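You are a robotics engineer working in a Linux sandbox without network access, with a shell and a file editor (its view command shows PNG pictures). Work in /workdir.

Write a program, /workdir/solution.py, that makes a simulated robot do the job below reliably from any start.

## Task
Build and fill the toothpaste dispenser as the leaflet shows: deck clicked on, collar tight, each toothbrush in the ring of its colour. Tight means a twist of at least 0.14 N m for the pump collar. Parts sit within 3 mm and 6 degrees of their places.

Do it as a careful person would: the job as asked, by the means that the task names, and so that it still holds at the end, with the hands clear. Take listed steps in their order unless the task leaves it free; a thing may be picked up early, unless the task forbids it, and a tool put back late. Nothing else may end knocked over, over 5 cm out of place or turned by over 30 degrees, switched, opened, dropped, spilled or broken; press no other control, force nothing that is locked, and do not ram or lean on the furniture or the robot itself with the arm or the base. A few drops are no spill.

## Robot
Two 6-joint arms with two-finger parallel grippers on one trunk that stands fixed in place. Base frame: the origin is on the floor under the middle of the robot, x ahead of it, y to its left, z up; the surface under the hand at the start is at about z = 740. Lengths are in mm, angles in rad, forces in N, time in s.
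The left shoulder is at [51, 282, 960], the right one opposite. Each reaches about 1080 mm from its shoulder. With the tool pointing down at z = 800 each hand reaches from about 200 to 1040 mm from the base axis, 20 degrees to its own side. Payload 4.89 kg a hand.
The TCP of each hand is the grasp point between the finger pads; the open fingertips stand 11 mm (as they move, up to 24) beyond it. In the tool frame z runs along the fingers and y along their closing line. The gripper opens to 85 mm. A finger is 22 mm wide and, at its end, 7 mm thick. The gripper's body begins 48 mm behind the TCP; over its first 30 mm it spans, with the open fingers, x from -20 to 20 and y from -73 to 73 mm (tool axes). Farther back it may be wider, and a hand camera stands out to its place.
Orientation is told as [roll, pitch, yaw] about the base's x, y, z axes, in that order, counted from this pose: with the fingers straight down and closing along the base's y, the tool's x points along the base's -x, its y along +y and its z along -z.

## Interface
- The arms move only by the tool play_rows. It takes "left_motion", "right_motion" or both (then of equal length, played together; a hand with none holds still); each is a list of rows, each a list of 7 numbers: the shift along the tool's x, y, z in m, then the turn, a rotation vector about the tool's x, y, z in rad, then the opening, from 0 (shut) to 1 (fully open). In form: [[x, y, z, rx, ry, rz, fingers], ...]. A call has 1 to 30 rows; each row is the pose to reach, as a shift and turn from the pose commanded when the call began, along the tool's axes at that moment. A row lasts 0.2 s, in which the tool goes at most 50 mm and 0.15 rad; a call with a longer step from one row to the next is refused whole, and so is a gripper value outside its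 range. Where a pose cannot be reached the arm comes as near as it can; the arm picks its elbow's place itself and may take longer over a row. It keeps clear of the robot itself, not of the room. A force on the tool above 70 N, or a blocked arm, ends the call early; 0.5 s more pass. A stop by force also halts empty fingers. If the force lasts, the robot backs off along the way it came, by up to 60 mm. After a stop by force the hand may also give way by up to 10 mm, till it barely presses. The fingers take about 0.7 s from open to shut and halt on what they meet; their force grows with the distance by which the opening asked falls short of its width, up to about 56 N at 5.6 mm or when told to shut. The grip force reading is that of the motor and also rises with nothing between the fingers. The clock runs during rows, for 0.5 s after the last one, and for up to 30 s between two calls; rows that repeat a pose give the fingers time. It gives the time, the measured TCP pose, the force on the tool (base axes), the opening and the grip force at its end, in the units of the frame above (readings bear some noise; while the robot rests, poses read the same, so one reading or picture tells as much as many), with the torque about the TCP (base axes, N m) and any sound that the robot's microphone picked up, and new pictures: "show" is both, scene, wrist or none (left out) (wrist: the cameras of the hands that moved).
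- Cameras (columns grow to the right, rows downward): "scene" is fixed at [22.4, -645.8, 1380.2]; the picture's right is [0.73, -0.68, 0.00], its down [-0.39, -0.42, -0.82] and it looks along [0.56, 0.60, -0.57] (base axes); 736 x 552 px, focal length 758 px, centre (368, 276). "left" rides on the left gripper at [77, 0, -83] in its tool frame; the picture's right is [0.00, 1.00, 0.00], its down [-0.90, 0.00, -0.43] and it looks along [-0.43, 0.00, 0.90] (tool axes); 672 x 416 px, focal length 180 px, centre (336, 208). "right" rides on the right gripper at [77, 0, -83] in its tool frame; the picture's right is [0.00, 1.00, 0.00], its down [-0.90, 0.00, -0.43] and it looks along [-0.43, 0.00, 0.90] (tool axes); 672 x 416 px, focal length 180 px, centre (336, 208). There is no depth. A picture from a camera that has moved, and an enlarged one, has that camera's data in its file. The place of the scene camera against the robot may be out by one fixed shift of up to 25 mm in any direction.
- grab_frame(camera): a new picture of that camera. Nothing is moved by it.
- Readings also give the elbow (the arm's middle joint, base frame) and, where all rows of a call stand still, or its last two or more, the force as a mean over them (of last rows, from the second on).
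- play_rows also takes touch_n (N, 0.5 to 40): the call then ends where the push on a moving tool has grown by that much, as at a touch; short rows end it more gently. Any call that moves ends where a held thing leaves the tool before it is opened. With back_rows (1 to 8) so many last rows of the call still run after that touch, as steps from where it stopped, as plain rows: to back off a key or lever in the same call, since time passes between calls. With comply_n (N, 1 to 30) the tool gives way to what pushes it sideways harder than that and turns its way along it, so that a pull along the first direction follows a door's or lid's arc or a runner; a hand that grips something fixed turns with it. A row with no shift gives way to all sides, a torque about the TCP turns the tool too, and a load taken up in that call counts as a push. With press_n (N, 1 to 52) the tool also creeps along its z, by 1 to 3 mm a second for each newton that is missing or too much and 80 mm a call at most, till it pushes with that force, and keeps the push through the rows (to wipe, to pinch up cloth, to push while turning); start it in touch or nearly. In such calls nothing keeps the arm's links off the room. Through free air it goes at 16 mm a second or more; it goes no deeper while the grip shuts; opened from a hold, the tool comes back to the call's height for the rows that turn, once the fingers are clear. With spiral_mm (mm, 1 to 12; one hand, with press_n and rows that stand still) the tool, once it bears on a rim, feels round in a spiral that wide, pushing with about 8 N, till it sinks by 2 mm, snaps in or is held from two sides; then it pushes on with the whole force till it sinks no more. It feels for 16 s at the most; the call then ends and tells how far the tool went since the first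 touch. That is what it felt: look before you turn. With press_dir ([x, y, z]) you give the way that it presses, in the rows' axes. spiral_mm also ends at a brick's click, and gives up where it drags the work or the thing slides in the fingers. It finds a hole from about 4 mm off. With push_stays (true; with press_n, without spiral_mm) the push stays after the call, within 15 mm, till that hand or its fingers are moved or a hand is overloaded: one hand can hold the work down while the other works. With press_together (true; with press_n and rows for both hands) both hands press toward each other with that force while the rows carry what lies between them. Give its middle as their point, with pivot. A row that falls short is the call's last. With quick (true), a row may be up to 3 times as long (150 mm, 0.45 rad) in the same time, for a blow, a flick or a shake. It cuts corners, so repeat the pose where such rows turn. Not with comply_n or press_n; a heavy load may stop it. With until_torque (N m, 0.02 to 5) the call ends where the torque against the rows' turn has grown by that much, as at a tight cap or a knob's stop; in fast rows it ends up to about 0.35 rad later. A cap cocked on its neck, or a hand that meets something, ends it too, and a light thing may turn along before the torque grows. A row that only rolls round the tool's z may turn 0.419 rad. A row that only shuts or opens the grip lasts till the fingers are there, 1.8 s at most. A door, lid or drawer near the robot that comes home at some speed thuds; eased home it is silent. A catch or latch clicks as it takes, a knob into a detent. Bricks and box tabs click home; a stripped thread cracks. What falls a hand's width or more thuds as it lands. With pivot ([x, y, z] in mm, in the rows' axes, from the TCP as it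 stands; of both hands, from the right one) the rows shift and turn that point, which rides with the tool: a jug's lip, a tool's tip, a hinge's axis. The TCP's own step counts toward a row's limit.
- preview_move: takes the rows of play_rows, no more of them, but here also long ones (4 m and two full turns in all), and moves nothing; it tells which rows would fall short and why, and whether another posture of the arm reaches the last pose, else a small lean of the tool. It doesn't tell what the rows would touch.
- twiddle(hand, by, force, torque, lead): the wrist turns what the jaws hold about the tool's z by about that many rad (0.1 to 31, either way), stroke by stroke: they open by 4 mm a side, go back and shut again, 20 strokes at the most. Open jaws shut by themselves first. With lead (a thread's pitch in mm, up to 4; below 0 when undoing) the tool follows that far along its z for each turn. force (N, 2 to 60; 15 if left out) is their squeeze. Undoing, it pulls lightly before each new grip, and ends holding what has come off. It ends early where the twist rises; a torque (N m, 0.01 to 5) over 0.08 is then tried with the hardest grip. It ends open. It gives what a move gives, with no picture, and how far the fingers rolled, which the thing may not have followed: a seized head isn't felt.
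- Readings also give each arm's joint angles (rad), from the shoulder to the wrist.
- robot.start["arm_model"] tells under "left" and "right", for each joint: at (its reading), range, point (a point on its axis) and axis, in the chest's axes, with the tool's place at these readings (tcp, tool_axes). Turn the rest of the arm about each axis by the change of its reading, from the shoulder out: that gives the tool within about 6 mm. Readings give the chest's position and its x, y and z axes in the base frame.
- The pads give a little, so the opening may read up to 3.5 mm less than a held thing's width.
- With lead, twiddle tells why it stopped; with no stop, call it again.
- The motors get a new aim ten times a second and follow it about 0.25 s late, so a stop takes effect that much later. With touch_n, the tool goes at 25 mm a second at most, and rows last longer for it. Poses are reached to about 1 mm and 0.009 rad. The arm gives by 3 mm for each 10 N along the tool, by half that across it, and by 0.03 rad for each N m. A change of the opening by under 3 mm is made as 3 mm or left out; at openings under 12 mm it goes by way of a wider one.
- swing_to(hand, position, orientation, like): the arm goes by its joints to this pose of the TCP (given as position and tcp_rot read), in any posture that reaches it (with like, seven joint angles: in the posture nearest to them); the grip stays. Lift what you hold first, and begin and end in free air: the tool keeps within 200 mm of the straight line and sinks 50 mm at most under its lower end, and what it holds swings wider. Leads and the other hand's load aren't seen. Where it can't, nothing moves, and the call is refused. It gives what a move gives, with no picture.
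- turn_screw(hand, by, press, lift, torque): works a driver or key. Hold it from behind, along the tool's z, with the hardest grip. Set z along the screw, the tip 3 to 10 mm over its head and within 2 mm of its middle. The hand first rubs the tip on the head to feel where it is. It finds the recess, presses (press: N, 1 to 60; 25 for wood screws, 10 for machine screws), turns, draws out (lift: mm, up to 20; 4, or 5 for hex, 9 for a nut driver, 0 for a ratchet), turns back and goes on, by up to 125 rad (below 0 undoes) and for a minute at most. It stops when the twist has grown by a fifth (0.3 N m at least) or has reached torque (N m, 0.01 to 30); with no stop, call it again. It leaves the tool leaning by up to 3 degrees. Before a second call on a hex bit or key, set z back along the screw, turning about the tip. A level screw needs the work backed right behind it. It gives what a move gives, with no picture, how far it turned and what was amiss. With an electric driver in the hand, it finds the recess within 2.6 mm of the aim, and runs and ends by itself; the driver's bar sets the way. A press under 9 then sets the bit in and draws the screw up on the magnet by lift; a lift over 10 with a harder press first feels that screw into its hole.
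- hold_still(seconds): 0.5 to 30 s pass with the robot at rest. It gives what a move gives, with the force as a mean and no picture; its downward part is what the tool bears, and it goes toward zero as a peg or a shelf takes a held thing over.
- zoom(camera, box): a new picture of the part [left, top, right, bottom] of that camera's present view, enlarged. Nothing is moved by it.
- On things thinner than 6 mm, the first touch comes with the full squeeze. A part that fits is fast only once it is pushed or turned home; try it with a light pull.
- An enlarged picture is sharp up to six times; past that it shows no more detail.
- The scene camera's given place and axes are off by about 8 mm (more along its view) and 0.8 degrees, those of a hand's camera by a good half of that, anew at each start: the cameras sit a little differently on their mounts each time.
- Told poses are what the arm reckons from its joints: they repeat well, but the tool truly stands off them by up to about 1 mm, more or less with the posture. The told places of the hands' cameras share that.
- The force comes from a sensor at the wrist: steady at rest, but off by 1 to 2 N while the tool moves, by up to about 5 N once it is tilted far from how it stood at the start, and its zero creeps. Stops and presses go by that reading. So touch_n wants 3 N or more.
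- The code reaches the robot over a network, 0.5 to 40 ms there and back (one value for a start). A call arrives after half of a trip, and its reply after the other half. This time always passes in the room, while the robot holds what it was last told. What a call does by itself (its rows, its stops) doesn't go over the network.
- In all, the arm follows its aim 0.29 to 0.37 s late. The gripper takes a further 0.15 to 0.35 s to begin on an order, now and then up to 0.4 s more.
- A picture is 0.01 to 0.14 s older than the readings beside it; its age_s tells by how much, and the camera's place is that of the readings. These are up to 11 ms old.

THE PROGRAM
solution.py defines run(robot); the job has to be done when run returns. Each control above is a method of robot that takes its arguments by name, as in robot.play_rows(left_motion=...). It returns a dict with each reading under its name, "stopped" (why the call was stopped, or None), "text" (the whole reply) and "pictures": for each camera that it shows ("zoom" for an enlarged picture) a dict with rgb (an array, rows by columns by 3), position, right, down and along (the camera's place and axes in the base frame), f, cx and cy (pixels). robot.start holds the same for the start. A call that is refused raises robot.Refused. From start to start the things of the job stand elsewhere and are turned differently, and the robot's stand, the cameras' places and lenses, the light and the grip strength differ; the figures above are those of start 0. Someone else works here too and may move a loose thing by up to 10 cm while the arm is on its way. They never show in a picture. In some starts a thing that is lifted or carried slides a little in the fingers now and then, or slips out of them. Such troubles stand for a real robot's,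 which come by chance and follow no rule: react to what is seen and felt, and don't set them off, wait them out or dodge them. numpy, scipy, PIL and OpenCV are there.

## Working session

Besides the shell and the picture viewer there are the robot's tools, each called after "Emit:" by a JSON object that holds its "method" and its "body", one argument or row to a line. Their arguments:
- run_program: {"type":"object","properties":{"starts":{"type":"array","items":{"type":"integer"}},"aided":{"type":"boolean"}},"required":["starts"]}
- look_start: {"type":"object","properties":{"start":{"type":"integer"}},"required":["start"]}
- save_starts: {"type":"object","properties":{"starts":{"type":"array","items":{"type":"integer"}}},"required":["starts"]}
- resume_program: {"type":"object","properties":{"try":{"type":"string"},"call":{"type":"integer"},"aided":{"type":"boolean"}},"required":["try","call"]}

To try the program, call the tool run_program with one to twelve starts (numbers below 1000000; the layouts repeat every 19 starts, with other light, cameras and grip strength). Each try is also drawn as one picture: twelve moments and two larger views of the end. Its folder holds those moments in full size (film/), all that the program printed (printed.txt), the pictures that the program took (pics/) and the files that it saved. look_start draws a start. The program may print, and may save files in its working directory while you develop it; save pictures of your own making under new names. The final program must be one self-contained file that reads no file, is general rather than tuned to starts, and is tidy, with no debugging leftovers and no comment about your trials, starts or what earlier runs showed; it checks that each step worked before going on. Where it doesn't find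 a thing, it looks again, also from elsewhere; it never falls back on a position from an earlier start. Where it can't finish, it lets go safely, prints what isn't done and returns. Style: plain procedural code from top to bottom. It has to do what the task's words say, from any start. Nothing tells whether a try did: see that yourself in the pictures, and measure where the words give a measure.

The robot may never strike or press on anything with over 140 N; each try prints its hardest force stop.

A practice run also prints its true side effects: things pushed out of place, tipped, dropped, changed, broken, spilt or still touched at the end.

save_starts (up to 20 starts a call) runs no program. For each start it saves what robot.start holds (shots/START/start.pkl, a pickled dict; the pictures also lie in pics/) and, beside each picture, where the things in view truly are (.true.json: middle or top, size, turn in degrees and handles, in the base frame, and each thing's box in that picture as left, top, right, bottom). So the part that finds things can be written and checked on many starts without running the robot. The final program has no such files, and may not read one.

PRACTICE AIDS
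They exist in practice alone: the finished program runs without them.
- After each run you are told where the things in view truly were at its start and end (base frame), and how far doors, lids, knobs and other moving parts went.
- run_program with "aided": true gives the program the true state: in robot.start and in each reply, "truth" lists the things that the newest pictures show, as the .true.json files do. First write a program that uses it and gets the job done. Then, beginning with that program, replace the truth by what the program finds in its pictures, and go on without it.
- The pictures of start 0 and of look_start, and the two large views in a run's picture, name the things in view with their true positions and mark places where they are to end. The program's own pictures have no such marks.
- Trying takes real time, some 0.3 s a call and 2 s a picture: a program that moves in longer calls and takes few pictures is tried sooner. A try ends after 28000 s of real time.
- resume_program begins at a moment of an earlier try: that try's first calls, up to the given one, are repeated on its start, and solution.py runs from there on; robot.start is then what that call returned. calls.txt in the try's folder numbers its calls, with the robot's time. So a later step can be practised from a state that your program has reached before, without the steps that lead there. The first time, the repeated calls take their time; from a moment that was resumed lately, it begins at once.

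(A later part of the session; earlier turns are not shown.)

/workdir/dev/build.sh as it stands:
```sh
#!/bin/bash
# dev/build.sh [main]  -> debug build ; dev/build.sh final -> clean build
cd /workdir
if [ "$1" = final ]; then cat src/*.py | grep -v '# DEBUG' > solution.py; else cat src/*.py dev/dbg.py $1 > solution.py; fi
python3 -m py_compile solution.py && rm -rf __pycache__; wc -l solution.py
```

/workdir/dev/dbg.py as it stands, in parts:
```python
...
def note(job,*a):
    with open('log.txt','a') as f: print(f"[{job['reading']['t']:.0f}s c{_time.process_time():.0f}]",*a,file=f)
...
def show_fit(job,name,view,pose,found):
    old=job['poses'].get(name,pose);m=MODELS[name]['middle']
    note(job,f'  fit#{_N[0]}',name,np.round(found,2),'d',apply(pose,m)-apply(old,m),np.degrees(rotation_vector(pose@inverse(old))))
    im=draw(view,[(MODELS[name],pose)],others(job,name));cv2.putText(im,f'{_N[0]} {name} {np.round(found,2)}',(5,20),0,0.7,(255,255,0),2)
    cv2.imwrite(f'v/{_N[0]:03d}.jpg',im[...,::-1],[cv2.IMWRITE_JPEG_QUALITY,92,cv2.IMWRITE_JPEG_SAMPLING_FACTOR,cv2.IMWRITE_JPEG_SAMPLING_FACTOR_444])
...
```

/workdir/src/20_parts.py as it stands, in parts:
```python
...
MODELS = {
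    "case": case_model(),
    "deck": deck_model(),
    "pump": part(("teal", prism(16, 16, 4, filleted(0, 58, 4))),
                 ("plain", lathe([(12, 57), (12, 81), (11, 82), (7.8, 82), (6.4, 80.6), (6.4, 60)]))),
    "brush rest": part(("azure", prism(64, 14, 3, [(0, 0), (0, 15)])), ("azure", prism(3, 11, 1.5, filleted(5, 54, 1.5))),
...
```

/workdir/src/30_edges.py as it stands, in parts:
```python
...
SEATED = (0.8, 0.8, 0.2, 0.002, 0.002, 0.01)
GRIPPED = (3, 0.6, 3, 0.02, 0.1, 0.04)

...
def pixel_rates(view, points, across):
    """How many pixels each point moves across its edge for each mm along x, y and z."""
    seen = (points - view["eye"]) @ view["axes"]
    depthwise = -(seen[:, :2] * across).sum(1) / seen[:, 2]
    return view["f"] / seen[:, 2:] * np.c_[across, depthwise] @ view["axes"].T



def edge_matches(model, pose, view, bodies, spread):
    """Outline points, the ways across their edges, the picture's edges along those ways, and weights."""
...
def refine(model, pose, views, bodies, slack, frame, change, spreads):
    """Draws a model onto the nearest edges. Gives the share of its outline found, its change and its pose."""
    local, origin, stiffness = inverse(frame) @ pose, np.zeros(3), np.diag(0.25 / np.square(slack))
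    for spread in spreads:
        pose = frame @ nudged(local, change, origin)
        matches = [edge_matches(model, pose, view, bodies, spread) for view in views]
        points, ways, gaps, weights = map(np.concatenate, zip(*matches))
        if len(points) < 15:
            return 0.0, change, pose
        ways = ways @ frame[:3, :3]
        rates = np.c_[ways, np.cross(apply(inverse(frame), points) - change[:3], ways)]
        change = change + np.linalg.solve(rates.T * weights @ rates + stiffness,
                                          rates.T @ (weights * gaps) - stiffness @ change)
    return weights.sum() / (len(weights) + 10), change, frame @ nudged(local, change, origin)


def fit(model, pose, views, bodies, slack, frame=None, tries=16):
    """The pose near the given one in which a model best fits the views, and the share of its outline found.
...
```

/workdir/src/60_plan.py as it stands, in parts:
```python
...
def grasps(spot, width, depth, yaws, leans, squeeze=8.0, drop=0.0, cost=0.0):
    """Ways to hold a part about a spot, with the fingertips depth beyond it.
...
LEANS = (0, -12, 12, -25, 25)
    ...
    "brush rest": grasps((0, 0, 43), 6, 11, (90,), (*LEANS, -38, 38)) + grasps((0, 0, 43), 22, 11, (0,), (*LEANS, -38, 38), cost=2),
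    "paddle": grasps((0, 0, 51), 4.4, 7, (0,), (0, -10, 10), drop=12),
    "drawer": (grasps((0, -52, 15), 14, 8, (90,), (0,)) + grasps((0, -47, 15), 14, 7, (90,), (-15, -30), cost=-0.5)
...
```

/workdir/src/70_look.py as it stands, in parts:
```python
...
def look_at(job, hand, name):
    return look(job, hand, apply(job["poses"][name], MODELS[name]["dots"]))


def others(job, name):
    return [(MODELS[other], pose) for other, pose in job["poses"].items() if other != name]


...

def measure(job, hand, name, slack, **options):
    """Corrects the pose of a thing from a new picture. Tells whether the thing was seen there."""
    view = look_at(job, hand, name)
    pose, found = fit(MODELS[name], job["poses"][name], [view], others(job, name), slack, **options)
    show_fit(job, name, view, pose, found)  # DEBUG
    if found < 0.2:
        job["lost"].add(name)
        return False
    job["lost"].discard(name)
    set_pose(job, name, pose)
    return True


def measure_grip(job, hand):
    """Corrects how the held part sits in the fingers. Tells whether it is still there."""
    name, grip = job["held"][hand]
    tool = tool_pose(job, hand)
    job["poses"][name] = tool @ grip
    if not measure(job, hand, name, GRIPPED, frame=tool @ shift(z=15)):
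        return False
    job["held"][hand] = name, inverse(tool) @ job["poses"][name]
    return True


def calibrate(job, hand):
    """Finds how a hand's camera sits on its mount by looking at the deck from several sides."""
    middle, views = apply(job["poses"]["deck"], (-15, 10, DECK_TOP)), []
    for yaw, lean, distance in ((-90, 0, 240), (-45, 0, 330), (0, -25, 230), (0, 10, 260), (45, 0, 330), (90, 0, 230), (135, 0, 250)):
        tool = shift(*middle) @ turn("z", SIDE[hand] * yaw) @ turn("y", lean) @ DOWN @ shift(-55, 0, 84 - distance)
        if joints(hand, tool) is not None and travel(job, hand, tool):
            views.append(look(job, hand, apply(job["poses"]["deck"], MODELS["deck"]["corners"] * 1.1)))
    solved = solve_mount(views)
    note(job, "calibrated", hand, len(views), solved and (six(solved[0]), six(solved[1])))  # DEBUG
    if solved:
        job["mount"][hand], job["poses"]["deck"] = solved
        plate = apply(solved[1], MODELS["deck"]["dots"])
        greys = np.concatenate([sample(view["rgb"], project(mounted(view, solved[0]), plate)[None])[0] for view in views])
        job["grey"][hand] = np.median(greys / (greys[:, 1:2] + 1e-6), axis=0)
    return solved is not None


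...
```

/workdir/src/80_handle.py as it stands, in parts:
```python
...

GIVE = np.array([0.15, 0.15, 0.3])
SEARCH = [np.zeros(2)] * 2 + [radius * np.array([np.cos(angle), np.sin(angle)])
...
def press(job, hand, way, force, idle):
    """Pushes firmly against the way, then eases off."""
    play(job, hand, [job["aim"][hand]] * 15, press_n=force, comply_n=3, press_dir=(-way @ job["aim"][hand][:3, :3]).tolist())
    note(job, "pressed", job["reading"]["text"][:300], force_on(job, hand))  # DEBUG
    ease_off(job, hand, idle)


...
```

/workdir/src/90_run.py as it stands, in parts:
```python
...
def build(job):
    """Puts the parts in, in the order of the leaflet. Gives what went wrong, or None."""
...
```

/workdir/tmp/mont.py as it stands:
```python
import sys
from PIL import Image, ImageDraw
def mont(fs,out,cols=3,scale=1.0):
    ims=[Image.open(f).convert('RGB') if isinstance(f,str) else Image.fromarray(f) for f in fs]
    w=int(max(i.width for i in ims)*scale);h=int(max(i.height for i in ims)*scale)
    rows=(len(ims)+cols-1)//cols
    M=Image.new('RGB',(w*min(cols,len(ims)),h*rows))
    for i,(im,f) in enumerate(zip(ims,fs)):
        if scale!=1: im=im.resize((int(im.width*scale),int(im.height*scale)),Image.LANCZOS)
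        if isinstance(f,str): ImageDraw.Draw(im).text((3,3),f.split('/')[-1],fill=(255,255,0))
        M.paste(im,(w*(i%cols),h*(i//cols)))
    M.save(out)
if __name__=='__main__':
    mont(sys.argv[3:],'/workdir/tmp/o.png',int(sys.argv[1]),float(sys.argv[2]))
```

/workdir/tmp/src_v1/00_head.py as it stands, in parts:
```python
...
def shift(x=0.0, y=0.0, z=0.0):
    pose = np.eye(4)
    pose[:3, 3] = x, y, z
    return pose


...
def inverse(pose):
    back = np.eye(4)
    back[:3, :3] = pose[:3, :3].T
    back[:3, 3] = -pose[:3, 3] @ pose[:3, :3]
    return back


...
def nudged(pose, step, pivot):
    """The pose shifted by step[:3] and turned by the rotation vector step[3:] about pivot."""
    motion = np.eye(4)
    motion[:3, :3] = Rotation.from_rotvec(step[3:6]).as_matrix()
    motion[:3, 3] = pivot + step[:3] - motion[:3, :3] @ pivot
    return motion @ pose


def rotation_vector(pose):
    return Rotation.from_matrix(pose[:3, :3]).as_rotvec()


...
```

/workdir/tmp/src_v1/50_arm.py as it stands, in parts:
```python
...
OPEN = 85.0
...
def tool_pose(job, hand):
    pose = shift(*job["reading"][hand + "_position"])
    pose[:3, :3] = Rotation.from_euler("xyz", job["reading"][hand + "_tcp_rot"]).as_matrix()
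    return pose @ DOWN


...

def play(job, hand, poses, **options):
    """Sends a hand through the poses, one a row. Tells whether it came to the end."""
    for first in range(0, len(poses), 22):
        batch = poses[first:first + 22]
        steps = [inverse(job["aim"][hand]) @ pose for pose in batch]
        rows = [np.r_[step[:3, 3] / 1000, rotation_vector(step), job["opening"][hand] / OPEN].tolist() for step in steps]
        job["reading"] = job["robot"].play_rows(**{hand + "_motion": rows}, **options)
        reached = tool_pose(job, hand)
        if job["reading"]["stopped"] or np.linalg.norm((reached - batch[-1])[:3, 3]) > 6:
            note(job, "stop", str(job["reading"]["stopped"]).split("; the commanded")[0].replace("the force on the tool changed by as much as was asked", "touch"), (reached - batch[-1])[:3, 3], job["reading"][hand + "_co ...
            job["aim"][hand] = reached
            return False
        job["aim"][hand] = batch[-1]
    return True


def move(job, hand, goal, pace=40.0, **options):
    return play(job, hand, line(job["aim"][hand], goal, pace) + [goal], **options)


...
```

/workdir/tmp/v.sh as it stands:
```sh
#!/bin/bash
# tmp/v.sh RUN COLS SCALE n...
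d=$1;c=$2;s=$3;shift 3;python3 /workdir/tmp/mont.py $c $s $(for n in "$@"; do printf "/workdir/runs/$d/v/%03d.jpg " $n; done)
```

Emit:
{"method": "run_program", "body": {
  "starts": [2,7],
  "aided": true
}}

```text
start 2: the program crashed; ended at 349 s after 226 calls; force stops 0; side effects: td paddle is still touched; picture: runs/015_start2/film.png
truly, at the start (base frame, mm): dispenser case middle [777.0, -165.0, 771.0], turned -97.0 degrees; brush rest middle [984.0, 40.0, 767.0], turned 56.0 degrees; paste pump middle [632.0, 351.0, 781.0], turned 151.0 degrees; push paddle middle [709.0, 263.0, 772.0], turned -99.0 degrees; floss drawer middle [761.0, 18.0, 755.0], turned -93.0 degrees; mint toothpaste middle [651.0, 84.0, 753.0], turned -11.0 degrees; red toothbrush middle [814.0, -427.0, 837.0], turned -72.0 degrees; yellow toothbrush middle [786.0, -342.0, 837.0], turned -72.0 degrees; green toothbrush middle [828.0, -470.0, 837.0], turned -72.0 degrees; blue toothbrush middle [800.0, -385.0, 837.0], turned -72.0 degrees; small beaker middle [850.0, -596.0, 779.0], turned -15.0 degrees; small beaker middle [688.0, -471.0, 779.0], turned 66.0 degrees; soap holder middle [562.0, -434.0, 748.0], turned 17.0 degrees; amber soap middle [659.0, -387.0, 752.0], turned -26.0 degrees; top deck middle [606.0, -143.0, 756.0], turned -93.0 degrees; pump collar middle [554.0, 68.0, 748.0], turned -39.0 degrees
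truly, at the end (base frame, mm): dispenser case middle [776.0, -164.0, 771.0], turned -97.0 degrees; brush rest middle [821.0, -124.0, 771.0], turned 83.0 degrees; paste pump middle [764.0, -87.0, 785.0], turned 83.0 degrees; push paddle middle [729.0, -96.0, 823.0], turned -96.0 degrees; floss drawer middle [761.0, 18.0, 755.0], turned -93.0 degrees; mint toothpaste middle [651.0, 84.0, 753.0], turned -11.0 degrees; red toothbrush middle [814.0, -427.0, 837.0], turned -72.0 degrees; yellow toothbrush middle [786.0, -342.0, 837.0], turned -72.0 degrees; green toothbrush middle [828.0, -470.0, 837.0], turned -72.0 degrees; blue toothbrush middle [800.0, -385.0, 837.0], turned -72.0 degrees; small beaker middle [850.0, -596.0, 779.0], turned -15.0 degrees; small beaker middle [688.0, -471.0, 779.0], turned 66.0 degrees; soap holder middle [562.0, -434.0, 748.0], turned 17.0 degrees; amber soap middle [659.0, -387.0, 752.0], turned -26.0 degrees; top deck middle [606.0, -143.0, 756.0], turned -93.0 degrees; pump collar middle [554.0, 68.0, 748.0], turned -39.0 degrees
Traceback (most recent call last):
  File "solution.py", line 1352, in run
    trouble = get_ready(job) or build(job)
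                                ~~~~~^^^^^
  File "solution.py", line 1343, in build
    if not move_part(job, name):
           ~~~~~~~~~^^^^^^^^^^^
  File "solution.py", line 1305, in move_part
    if transfer(job, name, plan) and (direct or not for_good):
       ~~~~~~~~^^^^^^^^^^^^^^^^^
  File "solution.py", line 1268, in transfer
    raise SystemError("held")  # DEBUG
    ^^^^^^^^^^^^^^^^^^^^^^^^^
SystemError: held

start 7: the program crashed; ended at 379 s after 252 calls; force stops 0; side effects: td paddle is still touched; picture: runs/015_start7/film.png
truly, at the start (base frame, mm): dispenser case middle [757.0, 11.0, 771.0], turned -112.0 degrees; brush rest middle [811.0, 406.0, 767.0], turned 144.0 degrees; paste pump middle [615.0, 252.0, 781.0], turned 48.0 degrees; push paddle middle [610.0, 425.0, 772.0], turned -90.0 degrees; floss drawer middle [512.0, 249.0, 755.0], turned -26.0 degrees; mint toothpaste middle [521.0, 490.0, 753.0], turned 172.0 degrees; red toothbrush middle [779.0, -265.0, 837.0], turned -81.0 degrees; yellow toothbrush middle [764.0, -176.0, 837.0], turned -81.0 degrees; green toothbrush middle [786.0, -309.0, 837.0], turned -81.0 degrees; blue toothbrush middle [772.0, -220.0, 837.0], turned -81.0 degrees; small beaker middle [917.0, -400.0, 779.0], turned 161.0 degrees; small beaker middle [920.0, -275.0, 779.0], turned 178.0 degrees; soap holder middle [563.0, -368.0, 748.0], turned -90.0 degrees; amber soap middle [569.0, -261.0, 752.0], turned -168.0 degrees; top deck middle [556.0, 39.0, 756.0], turned -87.0 degrees; pump collar middle [817.0, 231.0, 748.0], turned 152.0 degrees
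truly, at the end (base frame, mm): dispenser case middle [751.0, 14.0, 771.0], turned -109.0 degrees; brush rest middle [804.0, 44.0, 771.0], turned 70.0 degrees; paste pump middle [756.0, 93.0, 785.0], turned 161.0 degrees; push paddle middle [724.0, 108.0, 822.0], turned -111.0 degrees; floss drawer middle [512.0, 249.0, 755.0], turned -26.0 degrees; mint toothpaste middle [521.0, 490.0, 753.0], turned 172.0 degrees; red toothbrush middle [779.0, -265.0, 837.0], turned -81.0 degrees; yellow toothbrush middle [764.0, -176.0, 837.0], turned -81.0 degrees; green toothbrush middle [786.0, -309.0, 837.0], turned -81.0 degrees; blue toothbrush middle [772.0, -220.0, 837.0], turned -81.0 degrees; small beaker middle [917.0, -400.0, 779.0], turned 161.0 degrees; small beaker middle [920.0, -275.0, 779.0], turned 178.0 degrees; soap holder middle [563.0, -368.0, 748.0], turned -90.0 degrees; amber soap middle [569.0, -261.0, 752.0], turned -168.0 degrees; top deck middle [556.0, 39.0, 756.0], turned -87.0 degrees; pump collar middle [817.0, 231.0, 748.0], turned 152.0 degrees
Traceback (most recent call last):
  File "solution.py", line 1352, in run
    trouble = get_ready(job) or build(job)
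                                ~~~~~^^^^^
  File "solution.py", line 1343, in build
    if not move_part(job, name):
           ~~~~~~~~~^^^^^^^^^^^
  File "solution.py", line 1305, in move_part
    if transfer(job, name, plan) and (direct or not for_good):
       ~~~~~~~~^^^^^^^^^^^^^^^^^
  File "solution.py", line 1268, in transfer
    raise SystemError("held")  # DEBUG
    ^^^^^^^^^^^^^^^^^^^^^^^^^
SystemError: held
```

```bash
cd /workdir; ls runs/015_start2; cat runs/015_start2/log.txt | sed -n '/checkpoint pump/,$p' | cut -c1-170 | head -90
```

```text
calls.txt
cp
film
film.png
log.txt
pics
printed.txt
solution.py
v
[114s c47] ## checkpoint pump t 113.6
[114s c47] === transfer pump left 0.5 54 [ -0.     0.    63.68 180.     0.     0.  ] case
[147s c48]   fit#24 pump 0.42 d [-0.86 -0.73  0.45] [-0.14  0.02  0.94]
[153s c48]   fit#25 pump 0.33 d [ 0.03  0.09 -0.06] [-0.06 -0.04  1.03]
[156s c48] gripped pump 31.9 41.7 [0.1 0.1 0.7]
[157s c48]   fit#26 pump 0.44 d [-0.04  0.31  0.36] [-0.36 -0.02 -0.73]
[164s c49]   fit#27 pump 0.49 d [-0.64  0.04 -3.55] [ 0.28 -0.32  0.09]
[164s c49]   fit#28 case 0.41 d [-0.17  0.68  0.33] [-0.02  0.28 -0.08]
[169s c49] stop stopped in row 7 (left hand): touch [ 0.1  -0.26 16.01] [0.6, 0.0, 0.7]
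[169s c49] insert pump [0. 0.] left 14.32 [0.6 0.  1.2]
[173s c49] stop None [  0.1   0.1 -13.8] [1.0, 0.6, 47.9]
[173s c49] pressed t: 172.6
left_position: [764.2, -86.2, 811.5]
left_tcp_rot: [0.002, 0.002, -1.698]
left_contact_force: [1.0, 0.6, 47.9]
left_mean force: [-2.01, 1.4, 35.38]
left_moment: [-0.08, 0.11, -0.01]
left_gripper_width: 31.9
left_gripper_force: 42.3
left_joint angles: [0.468, 1.1, 0.0, 0.728, 1.827, 1.573, - [ 1.   0.6 47.9]
[174s c49] stop None [ -0.23  -0.08 -14.52] [3.3, -3.8, 20.7]
[175s c49] stop None [-0.39  0.58 -6.36] [2.8, -1.2, 11.5]
[177s c50]   fit#29 pump 0.45 d [ 0.21  0.42 -0.04] [ 0.2   0.03 -0.33]
[177s c50] left 0.5836444285456208
[183s c50]   fit#30 pump 0.46 d [ 0.71 -0.1   0.91] [ 0.43  0.5  -1.08]
[183s c50] placed pump (np.float64(1.158021719536044), np.float64(1.2642420405649624))
[183s c50] ## checkpoint brush rest t 182.9
[183s c50] === transfer brush rest left 3.3 28 [  -0.     -5.75   55.32 -180.     25.    -90.  ] case
[188s c50] stop None [-1.22  0.59 -6.53] [0.9, 0.6, -0.8]
[188s c50] === transfer brush rest left 3.3 28 [  -0.     -5.75   55.32 -180.     25.    -90.  ] case
[190s c51]   fit#31 brush rest 0.39 d [ 0.67 -0.17 -0.77] [-0.    0.29 -0.08]
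[197s c51]   fit#32 brush rest 0.4 d [-0.36  0.04  0.1 ] [ 0.    0.18 -0.08]
[199s c51] gripped brush rest 6.1 41.0 [ 1.1  0.4 -0.5]
[201s c52]   fit#33 brush rest 0.4 d [0.31 0.66 0.14] [0.38 0.13 0.08]
[208s c52]   fit#34 brush rest 0.33 d [ 1.23 -0.32 -0.23] [-0.15 -0.35 -0.6 ]
[208s c53]   fit#35 case 0.37 d [ 0.21 -0.37  0.05] [ 0.15 -0.13 -0.05]
[217s c53] stop stopped in row 7 (left hand): touch [ 0.31 -0.69  8.9 ] [0.7, 0.2, 0.1]
[217s c53] insert brush rest [0. 0.] left 7.34 [ 0.  -0.1  0.6]
[218s c53]   fit#36 brush rest 0.42 d [-0.18  0.47  0.13] [0.71 1.62 0.69]
[218s c54]   fit#37 case 0.36 d [-0.14  0.33 -0.28] [-0.06 -0.07 -0.05]
[227s c54] insert brush rest [0. 0.] left 0.32 [ 0.  -1.3  2.3]
[232s c54]   fit#38 brush rest 0.4 d [-0.03  0.1  -0.02] [ 0.27  0.2  -0.03]
[232s c54] placed brush rest (np.float64(0.10362997465771594), np.float64(0.3347530250881753))
[232s c54] ## checkpoint paddle t 231.5
[232s c54] === transfer paddle left 4.3 26.4 [ -0.     0.    68.55 180.     0.   180.  ] case
[237s c54]   fit#39 paddle 0.3 d [-0.    1.32  0.31] [-0.09  0.7  -0.21]
[243s c55]   fit#40 paddle 0.38 d [0.64 0.67 0.06] [-0.82 -1.92  0.75]
[245s c55] gripped paddle 4.9 40.7 [0.7 0.1 0.3]
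[247s c55]   fit#41 paddle 0.41 d [-0.65 -0.82 -0.38] [-1.7   0.93 -0.4 ]
[252s c55]   fit#42 paddle 0.26 d [-1.1  -0.38  0.71] [-0.33  1.99 -1.94]
[252s c56]   fit#43 case 0.48 d [-0.12  0.06 -0.02] [-0.02  0.09  0.15]
[260s c56] stop stopped in row 7 (left hand): touch [ 0.69  0.95 43.21] [-0.7, 0.0, -0.6]
[260s c56] insert paddle [0. 0.] left 54.39 [-1.2 -0.2 -0.6]
[261s c56]   fit#44 paddle 0.37 d [-0.24  2.28 -2.49] [ 1.58  0.45 -0.36]
[261s c56]   fit#45 case 0.46 d [-0.31  0.62  0.16] [-0.01  0.08  0.03]
[267s c56] stop stopped in row 7 (left hand): touch [ 0.09 -0.51 41.14] [1.0, 0.0, 0.5]
[267s c56] insert paddle [0. 0.] left 52.92 [-0.7  0.1  1.1]
[268s c56]   fit#46 paddle 0.32 d [-0.08  0.92  0.45] [ 1.72 -0.07 -0.04]
[268s c57]   fit#47 case 0.47 d [-0.13  0.12 -0.03] [ 0.03  0.08 -0.02]
[272s c57] stop stopped in row 6 (left hand): touch [-0.09  0.21 40.51] [0.7, -0.2, 0.5]
[272s c57] insert paddle [0.6 0. ] left 52.51 [ 0.4 -0.3  0.9]
[273s c57]   fit#48 paddle 0.31 d [0.12 1.49 1.54] [ 2.8  -0.41  0.32]
[273s c58]   fit#49 case 0.47 d [ 0.04 -0.29  0.13] [-0.01  0.02  0.01]
[281s c58] stop stopped in row 6 (left hand): touch [ 0.39 -0.26 40.38] [-0.2, 0.2, 1.2]
[281s c58] insert paddle [-0.44  0.41] left 52.59 [-0.8  0.3  1.6]
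[282s c58]   fit#50 paddle 0.28 d [0.18 1.59 1.37] [ 2.86 -0.21 -0.  ]
[282s c58]   fit#51 case 0.42 d [ 0.27  0.17 -0.09] [-0.03 -0.01 -0.03]
[289s c58] stop stopped in row 5 (left hand): touch [-0.19  0.42 42.13] [0.4, 0.2, 0.9]
[289s c58] insert paddle [ 0.05 -0.6 ] left 53.82 [ 0.1 -0.1  1.4]
[290s c58]   fit#52 paddle 0.29 d [-0.02 -0.48 -0.12] [-0.25 -0.22 -0.05]
[290s c59]   fit#53 case 0.43 d [-0.16 -0.2  -0.08] [-0.04 -0.    0.03]
[298s c59] stop stopped in row 6 (left hand): touch [-0.04 -0.66 40.32] [1.0, 0.4, 0.6]
[298s c59] insert paddle [0.37 0.48] left 53.04 [0.4 0.2 0.6]
[299s c59]   fit#54 paddle 0.28 d [-0.06 -0.12  0.31] [ 0.14 -0.13  0.7 ]
[299s c60]   fit#55 case 0.42 d [-0.14  0.14  0.19] [ 0.02 -0.   -0.01]
[304s c60] stop stopped in row 6 (left hand): touch [ 0.3   1.02 40.88] [0.3, 0.3, 1.2]
[304s c60] insert paddle [-0.59 -0.1 ] left 53.12 [-0.5  0.1  1.5]
[305s c60]   fit#56 paddle 0.27 d [0.28 1.37 0.78] [ 1.71  0.34 -0.34]
[305s c60]   fit#57 case 0.41 d [ 0.24 -0.07 -0.16] [-0.01  0.03 -0.03]
[313s c60] stop stopped in row 6 (left hand): touch [-0.44  0.19 41.3 ] [0.6, 0.3, 0.9]
[313s c60] insert paddle [1.3 0. ] left 53.42 [0.  0.1 1.3]
[314s c61]   fit#58 paddle 0.31 d [0.08 3.66 0.94] [ 4.33 -0.18  0.69]
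[314s c61]   fit#59 case 0.39 d [-0.16  0.01  0.13] [-0.02 -0.06  0.03]
[322s c61] stop stopped in row 6 (left hand): touch [ 0.33  0.42 41.41] [0.2, 0.6, 1.1]
[322s c61] insert paddle [-0.96  0.88] left 53.37 [-0.3  0.3  1.5]
[323s c61]   fit#60 paddle 0.2 d [-0.06 -2.2   0.5 ] [-2.95  0.28  0.16]
[323s c62]   fit#61 case 0.37 d [ 0.27 -0.25 -0.36] [-0.04 -0.02 -0.02]
[331s c62] stop stopped in row 5 (left hand): touch [-0.18 -0.35 43.74] [0.7, 0.2, 0.7]
[331s c62] insert paddle [ 0.11 -1.3 ] left 55.63 [ 0.2 -0.4  0.3]
[332s c62]   fit#62 paddle 0.22 d [-0.13  3.24  1.24] [ 4.56  0.46 -0.44]
```

```bash
cd /workdir; tmp/v.sh 015_start2 3 0.9 39 40 41 42 43 44 45 46 48
```

```text
(no output)
```

View /workdir/tmp/o.png

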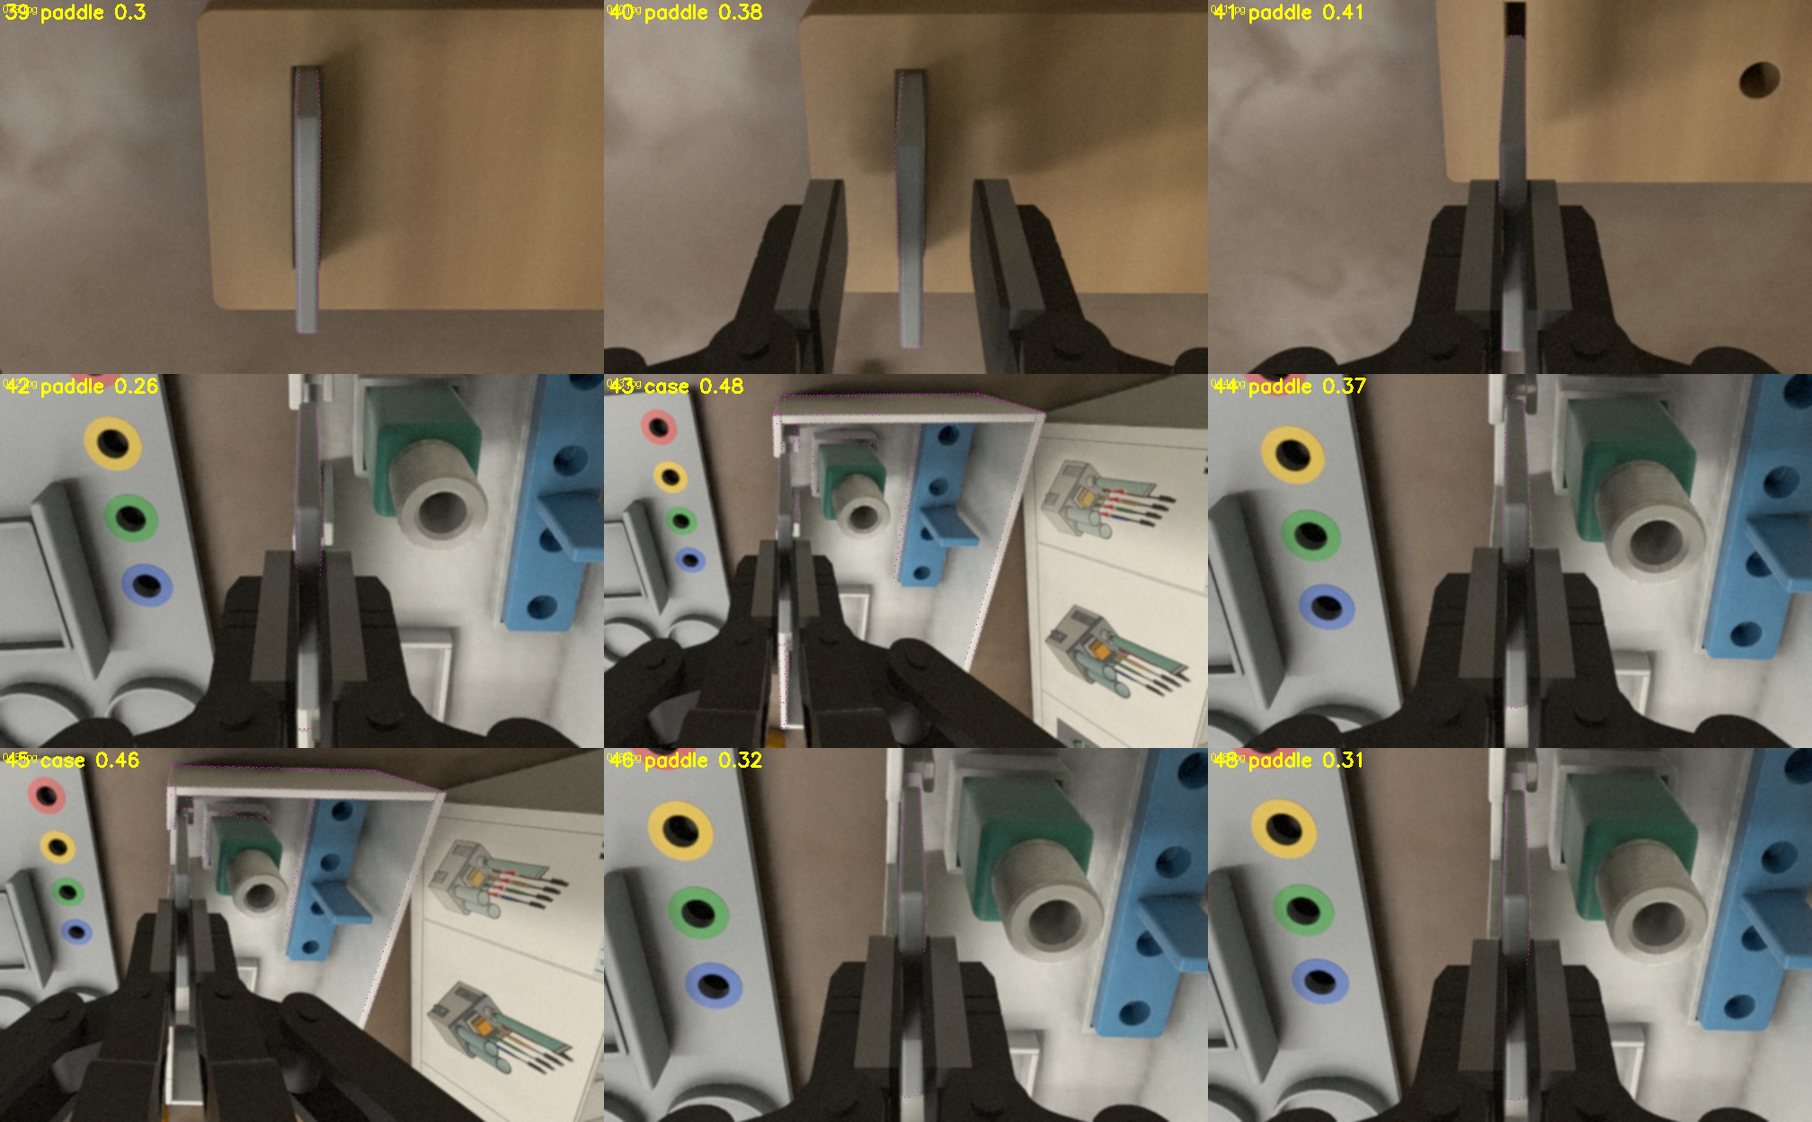

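```bash
cd /workdir; python3 - <<'E'
p='src/30_edges.py';s=open(p).read()
s=s.replace('''    return weights.sum() / (len(weights) + 10), change, frame @ nudged(local, change, origin)
''','''    rarity = (ways @ np.linalg.inv(ways.T @ ways / len(ways) + 0.08 * np.eye(3)) * ways).sum(1)
    return weights @ rarity / rarity.mean() / (len(weights) + 10), change, frame @ nudged(local, change, origin)
''')
s=s.replace('GRIPPED = (3, 0.6, 3, 0.02, 0.1, 0.04)','GRIPPED = (0.5, 0.8, 0.3, 0.01, 0.01, 0.02)\nSLID = (3, 0.6, 3, 0.02, 0.1, 0.04)')
s=s.replace('''    return view["f"] / seen[:, 2:] * np.c_[across, depthwise] @ view["axes"].T



''','''    return view["f"] / seen[:, 2:] * np.c_[across, depthwise] @ view["axes"].T


''')
open(p,'w').write(s)

p='src/70_look.py';s=open(p).read()
a=s.index('def measure_grip(');b=s.index('def calibrate(')
s=s[:a]+'''def measure_grip(job, hand):
    """Corrects how the held part sits in the fingers. Tells whether it is still there."""
    name, grip = job["held"][hand]
    tool = tool_pose(job, hand)
    job["poses"][name] = tool @ grip
    view = look_at(job, hand, name)
    steady, slid = (fit(MODELS[name], tool @ grip, [view], others(job, name), slack, tool @ shift(z=15), tries)
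                    for slack, tries in ((GRIPPED, 6), (SLID, 20)))
    pose, found = slid if slid[1] > 1.15 * steady[1] else steady
    show_fit(job, name, view, pose, (steady[1], slid[1]))  # DEBUG
    if found > 0.2:
        job["poses"][name], job["held"][hand] = pose, (name, inverse(tool) @ pose)
    return found > 0.2


'''+s[b:]
s=s.replace('slack, **options):\n    """Corrects the pose of a thing','slack):\n    """Corrects the pose of a thing').replace('others(job, name), slack, **options)','others(job, name), slack)')
open(p,'w').write(s)

p='src/50_arm.py';s=open(p).read()
a=s.index('def play(');b=s.index('def move(')
s=s[:a]+'''def lag(job, hand):
    return np.linalg.norm((tool_pose(job, hand) - job["aim"][hand])[:3, 3])


def play(job, hand, poses, **options):
    """Sends a hand through the poses, one a row. Tells whether it came to the end."""
    for first in range(0, len(poses), 22):
        batch = poses[first:first + 22]
        steps = [inverse(job["aim"][hand]) @ pose for pose in batch]
        rows = [np.r_[step[:3, 3] / 1000, rotation_vector(step), job["opening"][hand] / OPEN].tolist() for step in steps]
        job["reading"], job["aim"][hand] = job["robot"].play_rows(**{hand + "_motion": rows}, **options), batch[-1]
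        heard(job, hand)  # DEBUG
        if job["reading"]["stopped"]:
            break
    if lag(job, hand) > 2 and not job["reading"]["stopped"] and "press_n" not in options:
        job["reading"] = job["robot"].hold_still(seconds=0.8)
    if job["reading"]["stopped"] or lag(job, hand) > 6:
        job["aim"][hand] = tool_pose(job, hand)
        return False
    return True


'''+s[b:]
open(p,'w').write(s)

p='src/60_plan.py';s=open(p).read()
s=s.replace('grasps((0, 0, 51), 4.4, 7, (0,), (0, -10, 10), drop=12)','grasps((0, 0, 52), 52, 7, (90,), LEANS, drop=17)')
open(p,'w').write(s)
p='src/80_handle.py';s=open(p).read()
s=s.replace('[0.15, 0.15, 0.3]','[0.2, 0.2, 0.48]').replace('job["reading"]["text"][:300], ','')
open(p,'w').write(s)
E
cat >> dev/dbg.py <<'E'
def extra_text(r):
    return ' | '.join(l for l in r['text'].split('\n') if not l.startswith(('t:','left_','right_','chest','truth')) and l.strip()).split('; the commanded')[0].replace('the force on the tool changed by as much as was asked','touch')[:400]
def heard(job,hand):
    x=extra_text(job['reading'])
    if x: note(job,'   >',x)
E
dev/build.sh dev/none.py
cat > tmp/lg.sh <<'E'
#!/bin/bash
# tmp/lg.sh RUN FROM [N]
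sed -n "/checkpoint $2/,\$p" /workdir/runs/$1/log.txt | sed 's/np.float64//g; s/  */ /g; s/stopped in row/row/; s/ (left hand)//; s/ (right hand)//; s/ c[0-9]*\]/]/; s/\([0-9]\.[0-9][0-9]\)[0-9]*/\1/g' | cut -c1-300 | head -${3:-60}
E
chmod +x tmp/lg.sh; grep -n "231.5\|231.6" runs/015_start2/calls.txt; tmp/lg.sh 015_start7 pump 60 | grep -v fit; grep identify runs/015_start7/log.txt | cut -c12-40 | tr '\n' ' '
```

```text
1426 solution.py
115:115 231.5 s play_rows
116:116 231.6 s zoom
[111s] ## checkpoint pump t 111.2
[111s] === transfer pump left 0.5 54 [ -0. -0. 63.68 -180. 0. -90. ] case
[153s] gripped pump 31.9 46.8 [-0.2 -0.2 -0.1]
[169s] stop row 7: touch [-0.39 -0.37 15.6 ] [0.4, 0.2, 0.3]
[169s] insert pump [0. 0.] left 14.17 [0. 0. 1.3]
[173s] stop None [ 1.4 0.1 -20. ] [0.3, 0.7, 43.0]
[173s] pressed t: 172.9
left_position: [766.0, 89.1, 803.9]
left_tcp_rot: [-0.00, -0.00, 1.18]
left_contact_force: [0.3, 0.7, 43.0]
left_mean force: [-2.3, 1.04, 34.51]
left_moment: [0.02, 0.15, 0.0]
left_gripper_width: 31.9
left_gripper_force: 47.1
left_joint angles: [0.26, 0.86, 0.0, 1.20, 2.08, 1.57, 1. [ 0.3 0.7 43. ]
[174s] stop None [ -0.04 -0.06 -13.4 ] [6.8, -2.0, 18.7]
[175s] stop None [-1.04 0.34 -5.9 ] [5.9, -2.5, 8.0]
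[177s] left -6.00
[182s] placed pump ((0.57), (1.09))
[182s] ## checkpoint brush rest t 182.4
[182s] === transfer brush rest left 1.3 28 [ -0. -0. 56.6 -180. 0. -90. ] case
[196s] gripped brush rest 5.9 58.2 [ 0.1 -0.3 1.1]
[212s] stop row 10: touch [-1.27 -0.1 -0.36] [0.0, -0.1, -0.1]
[212s] insert brush rest [0. 0.] left 1.01 [ 0.1 -0.1 0.9]
[217s] placed brush rest ((0.35), (1.88))
[217s] ## checkpoint paddle t 217.0
[217s] === transfer paddle left 4.3 26.4 [ -0. 0. 68.55 180. 0. 0. ] case
[231s] gripped paddle 4.8 56.5 [ 0.1 -0.1 0.2]
[232s] stop row 6: the held thing left the tool [-0.71 0.04 0.22] [-0.2, 0.0, -0.8]
[250s] identify paddle 0.23 [607.73 426.29 745.83 0.15 0.97 -90.45]
[250s] === transfer paddle left 4.3 26.4 [ -0. 0. 68.55 180. 0. 0. ] case
[263s] gripped paddle 4.8 56.6 [0.5 0. 0.3]
[278s] stop row 9: touch [ 0.52 -0.17 36.52] [0.2, -0.4, 0.3]
[278s] insert paddle [0. 0.] left 47.91 [0.3 0. 0.7]
[283s] stop row 6: touch [-0.47 -0.59 35.6 ] [0.4, -0.2, -0.3]
[283s] insert paddle [0. 0.] left 47.72 [-0.6 1.3 0.6]
dentify case 0.27 [ 755.39    identify leaflet 0.31 [893.5  identify paddle block 0.35 [6 identify brush block 0.28 [ 7 identify paddle 0.2 [610.68 4 identify red brush 0.19 [ 781 identify yellow brush 0.23 [  identify green brush 0.23 [ 7 identify blue brush 0.22 [ 77 identify first beaker 0.34 [  identify second beaker 0.32 [ identify tube 0.34 [508.76 41 identify pump 0.21 [ 612.57   identify brush rest 0.3 [811. identify soap 0.35 [ 569.83 - identify drawer 0.34 [513.14  identify soap holder 0.36 [ 5 identify collar 0.28 [814.38  identify paddle 0.23 [607.73  
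```

```bash
cd /workdir; cat > tmp/res.sh <<'E'
#!/bin/bash
# tmp/res.sh RUN NAME : build for resuming at a checkpoint, print the call number
cd /workdir; echo "RESUME=('$1','$2')" > dev/resume.py; cat $3 dev/none.py >> dev/resume.py; dev/build.sh dev/resume.py
t=$(grep "## checkpoint $2 t" runs/$1/log.txt | awk '{print $NF}'); awk -v t=$t '$2+0<=t+0.25{n=$0} END{print n}' runs/$1/calls.txt
E
chmod +x tmp/res.sh; tmp/res.sh 015_start2 paddle
```

```text
1427 solution.py
116 231.6 s zoom
```

Emit:
{"method": "resume_program", "body": {
  "try": "015_start2",
  "call": 116,
  "aided": true
}}

```text
start 2: the program crashed; ended at 427 s after 118 calls; force stops 0; side effects: td drawer is still touched; picture: runs/016_start2/film.png
truly, at the start (base frame, mm): dispenser case middle [777.0, -165.0, 771.0], turned -97.0 degrees; brush rest middle [984.0, 40.0, 767.0], turned 56.0 degrees; paste pump middle [632.0, 351.0, 781.0], turned 151.0 degrees; push paddle middle [709.0, 263.0, 772.0], turned -99.0 degrees; floss drawer middle [761.0, 18.0, 755.0], turned -93.0 degrees; mint toothpaste middle [651.0, 84.0, 753.0], turned -11.0 degrees; red toothbrush middle [814.0, -427.0, 837.0], turned -72.0 degrees; yellow toothbrush middle [786.0, -342.0, 837.0], turned -72.0 degrees; green toothbrush middle [828.0, -470.0, 837.0], turned -72.0 degrees; blue toothbrush middle [800.0, -385.0, 837.0], turned -72.0 degrees; small beaker middle [850.0, -596.0, 779.0], turned -15.0 degrees; small beaker middle [688.0, -471.0, 779.0], turned 66.0 degrees; soap holder middle [562.0, -434.0, 748.0], turned 17.0 degrees; amber soap middle [659.0, -387.0, 752.0], turned -26.0 degrees; top deck middle [606.0, -143.0, 756.0], turned -93.0 degrees; pump collar middle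 [554.0, 68.0, 748.0], turned -39.0 degrees
truly, at the end (base frame, mm): dispenser case middle [813.0, -161.0, 771.0], turned -86.0 degrees; brush rest middle [849.0, -113.0, 771.0], turned 94.0 degrees; paste pump middle [786.0, -87.0, 785.0], turned 94.0 degrees; push paddle middle [751.0, -90.0, 772.0], turned -85.0 degrees; floss drawer middle [704.0, -216.0, 759.0], turned -96.0 degrees; mint toothpaste middle [651.0, 84.0, 753.0], turned -11.0 degrees; red toothbrush middle [814.0, -427.0, 837.0], turned -72.0 degrees; yellow toothbrush middle [786.0, -342.0, 837.0], turned -72.0 degrees; green toothbrush middle [828.0, -470.0, 837.0], turned -72.0 degrees; blue toothbrush middle [800.0, -385.0, 837.0], turned -72.0 degrees; small beaker middle [850.0, -596.0, 779.0], turned -15.0 degrees; small beaker middle [688.0, -471.0, 779.0], turned 66.0 degrees; soap holder middle [562.0, -434.0, 748.0], turned 17.0 degrees; amber soap middle [659.0, -387.0, 752.0], turned -26.0 degrees; top deck middle [660.0, -624.0, 756.0], turned 135.0 degrees; pump collar middle [554.0, 68.0, 748.0], turned -39.0 degrees
Traceback (most recent call last):
  File "solution.py", line 1363, in run
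    trouble = get_ready(job) or build(job)
                                ~~~~~^^^^^
  File "solution.py", line 1354, in build
    if not move_part(job, name):
           ~~~~~~~~~^^^^^^^^^^^
  File "solution.py", line 1316, in move_part
    if transfer(job, name, plan) and (direct or not for_good):
       ~~~~~~~~^^^^^^^^^^^^^^^^^
  File "solution.py", line 1279, in transfer
    raise SystemError("held")  # DEBUG
    ^^^^^^^^^^^^^^^^^^^^^^^^^
SystemError: held
```

```bash
cd /workdir; tmp/lg.sh 016_start2 paddle 80; ls runs/016_start2/v | tail -3
```

```text
[232s] ## checkpoint paddle t 231.6
[232s] === transfer paddle left 0.0 74 [ -0. -0. 65.85 -180. 0. -90. ] case
[236s] > left joints allow a turn about the tool's z of: [2.79, -3.14]
[236s] fit#1 paddle 0.37 d [-0.58 0.12 -1.03] [-0.42 0.76 0.03]
[238s] > left joints allow a turn about the tool's z of: [2.79, -3.14]
[239s] > left joints allow a turn about the tool's z of: [2.79, -3.14]
[242s] > left joints allow a turn about the tool's z of: [2.79, -3.14]
[242s] fit#2 paddle 0.48 d [-0.27 -0.07 0.49] [0.16 0.14 0.1 ]
[244s] > left joints allow a turn about the tool's z of: [2.79, -3.14]
[244s] gripped paddle 52.1 41.3 [0.6 0.3 0.2]
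[246s] > left joints allow a turn about the tool's z of: [2.79, -3.14]
[246s] fit#3 paddle [0.32 0.41] d [ 0.78 0.76 -1.16] [0.74 0.26 0.27]
[251s] > left joints allow a turn about the tool's z of: [3.31, -2.61]
[251s] fit#4 paddle [0.31 0.5 ] d [-0.25 0.27 -2.09] [-0.38 -0.13 0.01]
[251s] fit#5 case 0.43 d [ 0.19 -0.65 -0.02] [-0.23 -0.22 0.08]
[254s] > left joints allow a turn about the tool's z of: [3.31, -2.61]
[255s] > left joints allow a turn about the tool's z of: [3.31, -2.61]
[256s] > left joints allow a turn about the tool's z of: [3.31, -2.61]
[257s] > left joints allow a turn about the tool's z of: [3.31, -2.61]
[258s] > left joints allow a turn about the tool's z of: [3.31, -2.61]
[262s] > left joints allow a turn about the tool's z of: [3.31, -2.61]
[262s] insert paddle [0. 0.] left 16.99 [-0.3 0.2 -0.3]
[264s] > left joints allow a turn about the tool's z of: [3.31, -2.61]
[266s] > left joints allow a turn about the tool's z of: [3.31, -2.61]
[268s] > left joints allow a turn about the tool's z of: [3.31, -2.61]
[268s] fit#6 paddle 0.46 d [ 0.49 -0.32 0.94] [-0.03 0.19 -0.05]
[268s] placed paddle ((1.10), (0.20))
[268s] ## checkpoint drawer t 267.5
[268s] === transfer deck right 0.3 28 [ -3. 13. 44.1 180. 0. 0. ] None
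[274s] > left joints allow a turn about the tool's z of: [2.61, -3.31]
[277s] > left joints allow a turn about the tool's z of: [2.44, -3.66]
[284s] > right joints allow a turn about the tool's z of: [4.18, -1.74]
[285s] > right joints allow a turn about the tool's z of: [4.18, -1.74]
[285s] fit#7 deck 0.55 d [ 0.25 -0.33 0.05] [ 0.32 -0. 0.03]
[288s] > right joints allow a turn about the tool's z of: [4.18, -1.74]
[289s] > right joints allow a turn about the tool's z of: [4.18, -1.74]
[292s] > right joints allow a turn about the tool's z of: [4.18, -1.74]
[292s] fit#8 deck 0.5 d [ 0.17 -0.47 -0.28] [ 0.08 0.06 -0. ]
[294s] > right joints allow a turn about the tool's z of: [4.18, -1.74]
[294s] gripped deck 6.1 41.8 [0.1 0.5 0.7]
[296s] > right joints allow a turn about the tool's z of: [4.18, -1.74] | row 6: the held thing left the tool
[296s] fit#9 deck [0.04 0.07] d [-0.42 2.94 -2.4 ] [ 3.78 -1.74 -1.93]
[299s] > right joints allow a turn about the tool's z of: [4.18, -1.74]
[300s] > right joints allow a turn about the tool's z of: [4.18, -1.74]
[302s] > right joints allow a turn about the tool's z of: [4.18, -1.74]
[307s] > right joints allow a turn about the tool's z of: [2.96, -3.14]
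[310s] > right joints allow a turn about the tool's z of: [2.79, -3.14]
[314s] > right joints allow a turn about the tool's z of: [2.61, -3.31]
[314s] identify deck 0.4 [ 614.32 -143.64 741. 0.28 0.32 -93.83]
[314s] === transfer deck right 0.3 28 [ -3. 13. 44.1 180. 0. 0. ] None
[324s] > right joints allow a turn about the tool's z of: [4.18, -1.74]
[324s] fit#13 deck 0.57 d [ 0.04 -0.4 -0.45] [0.07 0.24 0.05]
[327s] > right joints allow a turn about the tool's z of: [4.18, -1.74]
[328s] > right joints allow a turn about the tool's z of: [4.18, -1.74]
[331s] > right joints allow a turn about the tool's z of: [4.18, -1.74]
[331s] fit#14 deck 0.5 d [ 0.39 -0.28 -0.27] [ 0.09 0.09 -0. ]
[333s] > right joints allow a turn about the tool's z of: [4.18, -1.74]
[333s] gripped deck 6.1 41.9 [-0.4 0.9 1.9]
[335s] > right joints allow a turn about the tool's z of: [4.18, -1.74]
[335s] fit#15 deck [0.48 0.49] d [-0.32 -0.38 0.02] [0.02 0.05 0.02]
[342s] > right joints allow a turn about the tool's z of: [3.14, -2.79]
[346s] > right joints allow a turn about the tool's z of: [2.79, -3.14]
[346s] fit#16 deck [0.2 0.5] d [ 0.87 -1.81 -4.49] [-0.74 -0.03 0.02]
[348s] > right joints allow a turn about the tool's z of: [2.79, -3.14]
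[349s] > right joints allow a turn about the tool's z of: [2.79, -3.14]
[350s] > right joints allow a turn about the tool's z of: [2.79, -3.14]
[351s] > right joints allow a turn about the tool's z of: [2.79, -3.14]
[352s] > right joints allow a turn about the tool's z of: [2.79, -3.14]
[356s] > right joints allow a turn about the tool's z of: [2.79, -3.14] | row 8: touch
[356s] insert deck [0. 0.] left -0.18 [-0.1 -0.2 1.6]
[358s] > right joints allow a turn about the tool's z of: [2.79, -3.14]
[360s] > right joints allow a turn about the tool's z of: [2.79, -3.14]
[362s] > right joints allow a turn about the tool's z of: [2.79, -3.14]
[362s] fit#17 deck 0.57 d [-0.03 0.37 0.17] [0.03 0.03 0.17]
[362s] placed deck ((0.40), (0.17))
[362s] === transfer drawer right 3.7 36 [ 0. -43.94 32.36 -180. -10. -90. ] case
[368s] > right joints allow a turn about the tool's z of: [2.61, -3.31]
[371s] > right joints allow a turn about the tool's z of: [2.61, -3.49]
[373s] fit#18 drawer 0.52 d [ 0.49 -1.9 0.13] [-0.02 0.02 -0.25]
[375s] > right joints allow a turn about the tool's z of: [2.61, -3.49]
029.pkl
030.jpg
030.pkl
```

```bash
cd /workdir; sed -i "s/('t:','left_','right_','chest','truth')/('t:','left_','right_','chest','truth','left joints allow','right joints allow')/" dev/dbg.py; grep -v "of: \[[^]]*\]$" runs/016_start2/log.txt | sed -n '/transfer drawer/,$p' | sed 's/right joints allow.*| //'; tmp/v.sh 016_start2 3 0.9 19 21 22 23 24 26
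```

```text
[362s c18] === transfer drawer right 3.7 36 [   0.    -43.94   32.36 -180.    -10.    -90.  ] case
[373s c19]   fit#18 drawer 0.52 d [ 0.49 -1.9   0.13] [-0.02  0.02 -0.25]
[382s c19]   fit#19 drawer 0.33 d [-0.   -0.14  0.14] [-0.01 -0.02  0.06]
[386s c19] gripped drawer 14.1 26.4 [0.2 1.  1. ]
[389s c20]   fit#20 drawer [0.28 0.31] d [0.2  0.01 0.05] [-0.01 -0.03  0.05]
[394s c20]   fit#21 drawer [0.15 0.23] d [-0.57  0.2   0.27] [-0.04 -0.05  0.22]
[394s c20]   fit#22 case 0.42 d [0.18 0.12 0.  ] [ 0.07  0.07 -1.69]
[399s c20]    > stopped in row 6 (right hand): touch
[399s c20] insert drawer [0. 0.] left 62.48 [ 0.1  0.5 -0.5]
[400s c21]   fit#23 drawer [0.25 0.26] d [ 0.18 -0.03  0.04] [-0.   -0.    0.01]
[400s c21]   fit#24 case 0.42 d [6.94 1.48 0.21] [0.12 0.05 3.3 ]
[408s c21]    > stopped in row 4 (right hand): touch
[408s c21] insert drawer [0. 0.] left 63.35 [ 0.  -0.3  0.2]
[409s c22]   fit#25 drawer [0.24 0.27] d [ 0.04 -0.01  0.02] [-0.01 -0.03  0.05]
[409s c22]   fit#26 case 0.42 d [ 0.66 -1.22 -0.09] [ 0.01  0.01 -0.63]
[415s c22]    > stopped in row 6 (right hand): touch
[415s c22] insert drawer [0.6 0. ] left 62.21 [ 0.  -0.7  0. ]
[416s c22]   fit#27 drawer [0.28 0.31] d [ 0.15 -0.06  0.03] [-0.02 -0.01  0.05]
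[416s c23]   fit#28 case 0.4 d [ 1.24 -0.04  0.01] [0.04 0.04 0.12]
[426s c23]    > stopped in row 14 (right hand): touch
[426s c23] insert drawer [-0.44  0.41] left 32.8 [ 0.2 -0.2  0.2]
[427s c23]   fit#29 drawer [0.23 0.25] d [-0.22  0.12 -0.04] [0.01 0.02 0.04]
[427s c24]   fit#30 case 0.1 d [0.1  3.54 0.08] [ 0.02  0.01 -1.99]
```

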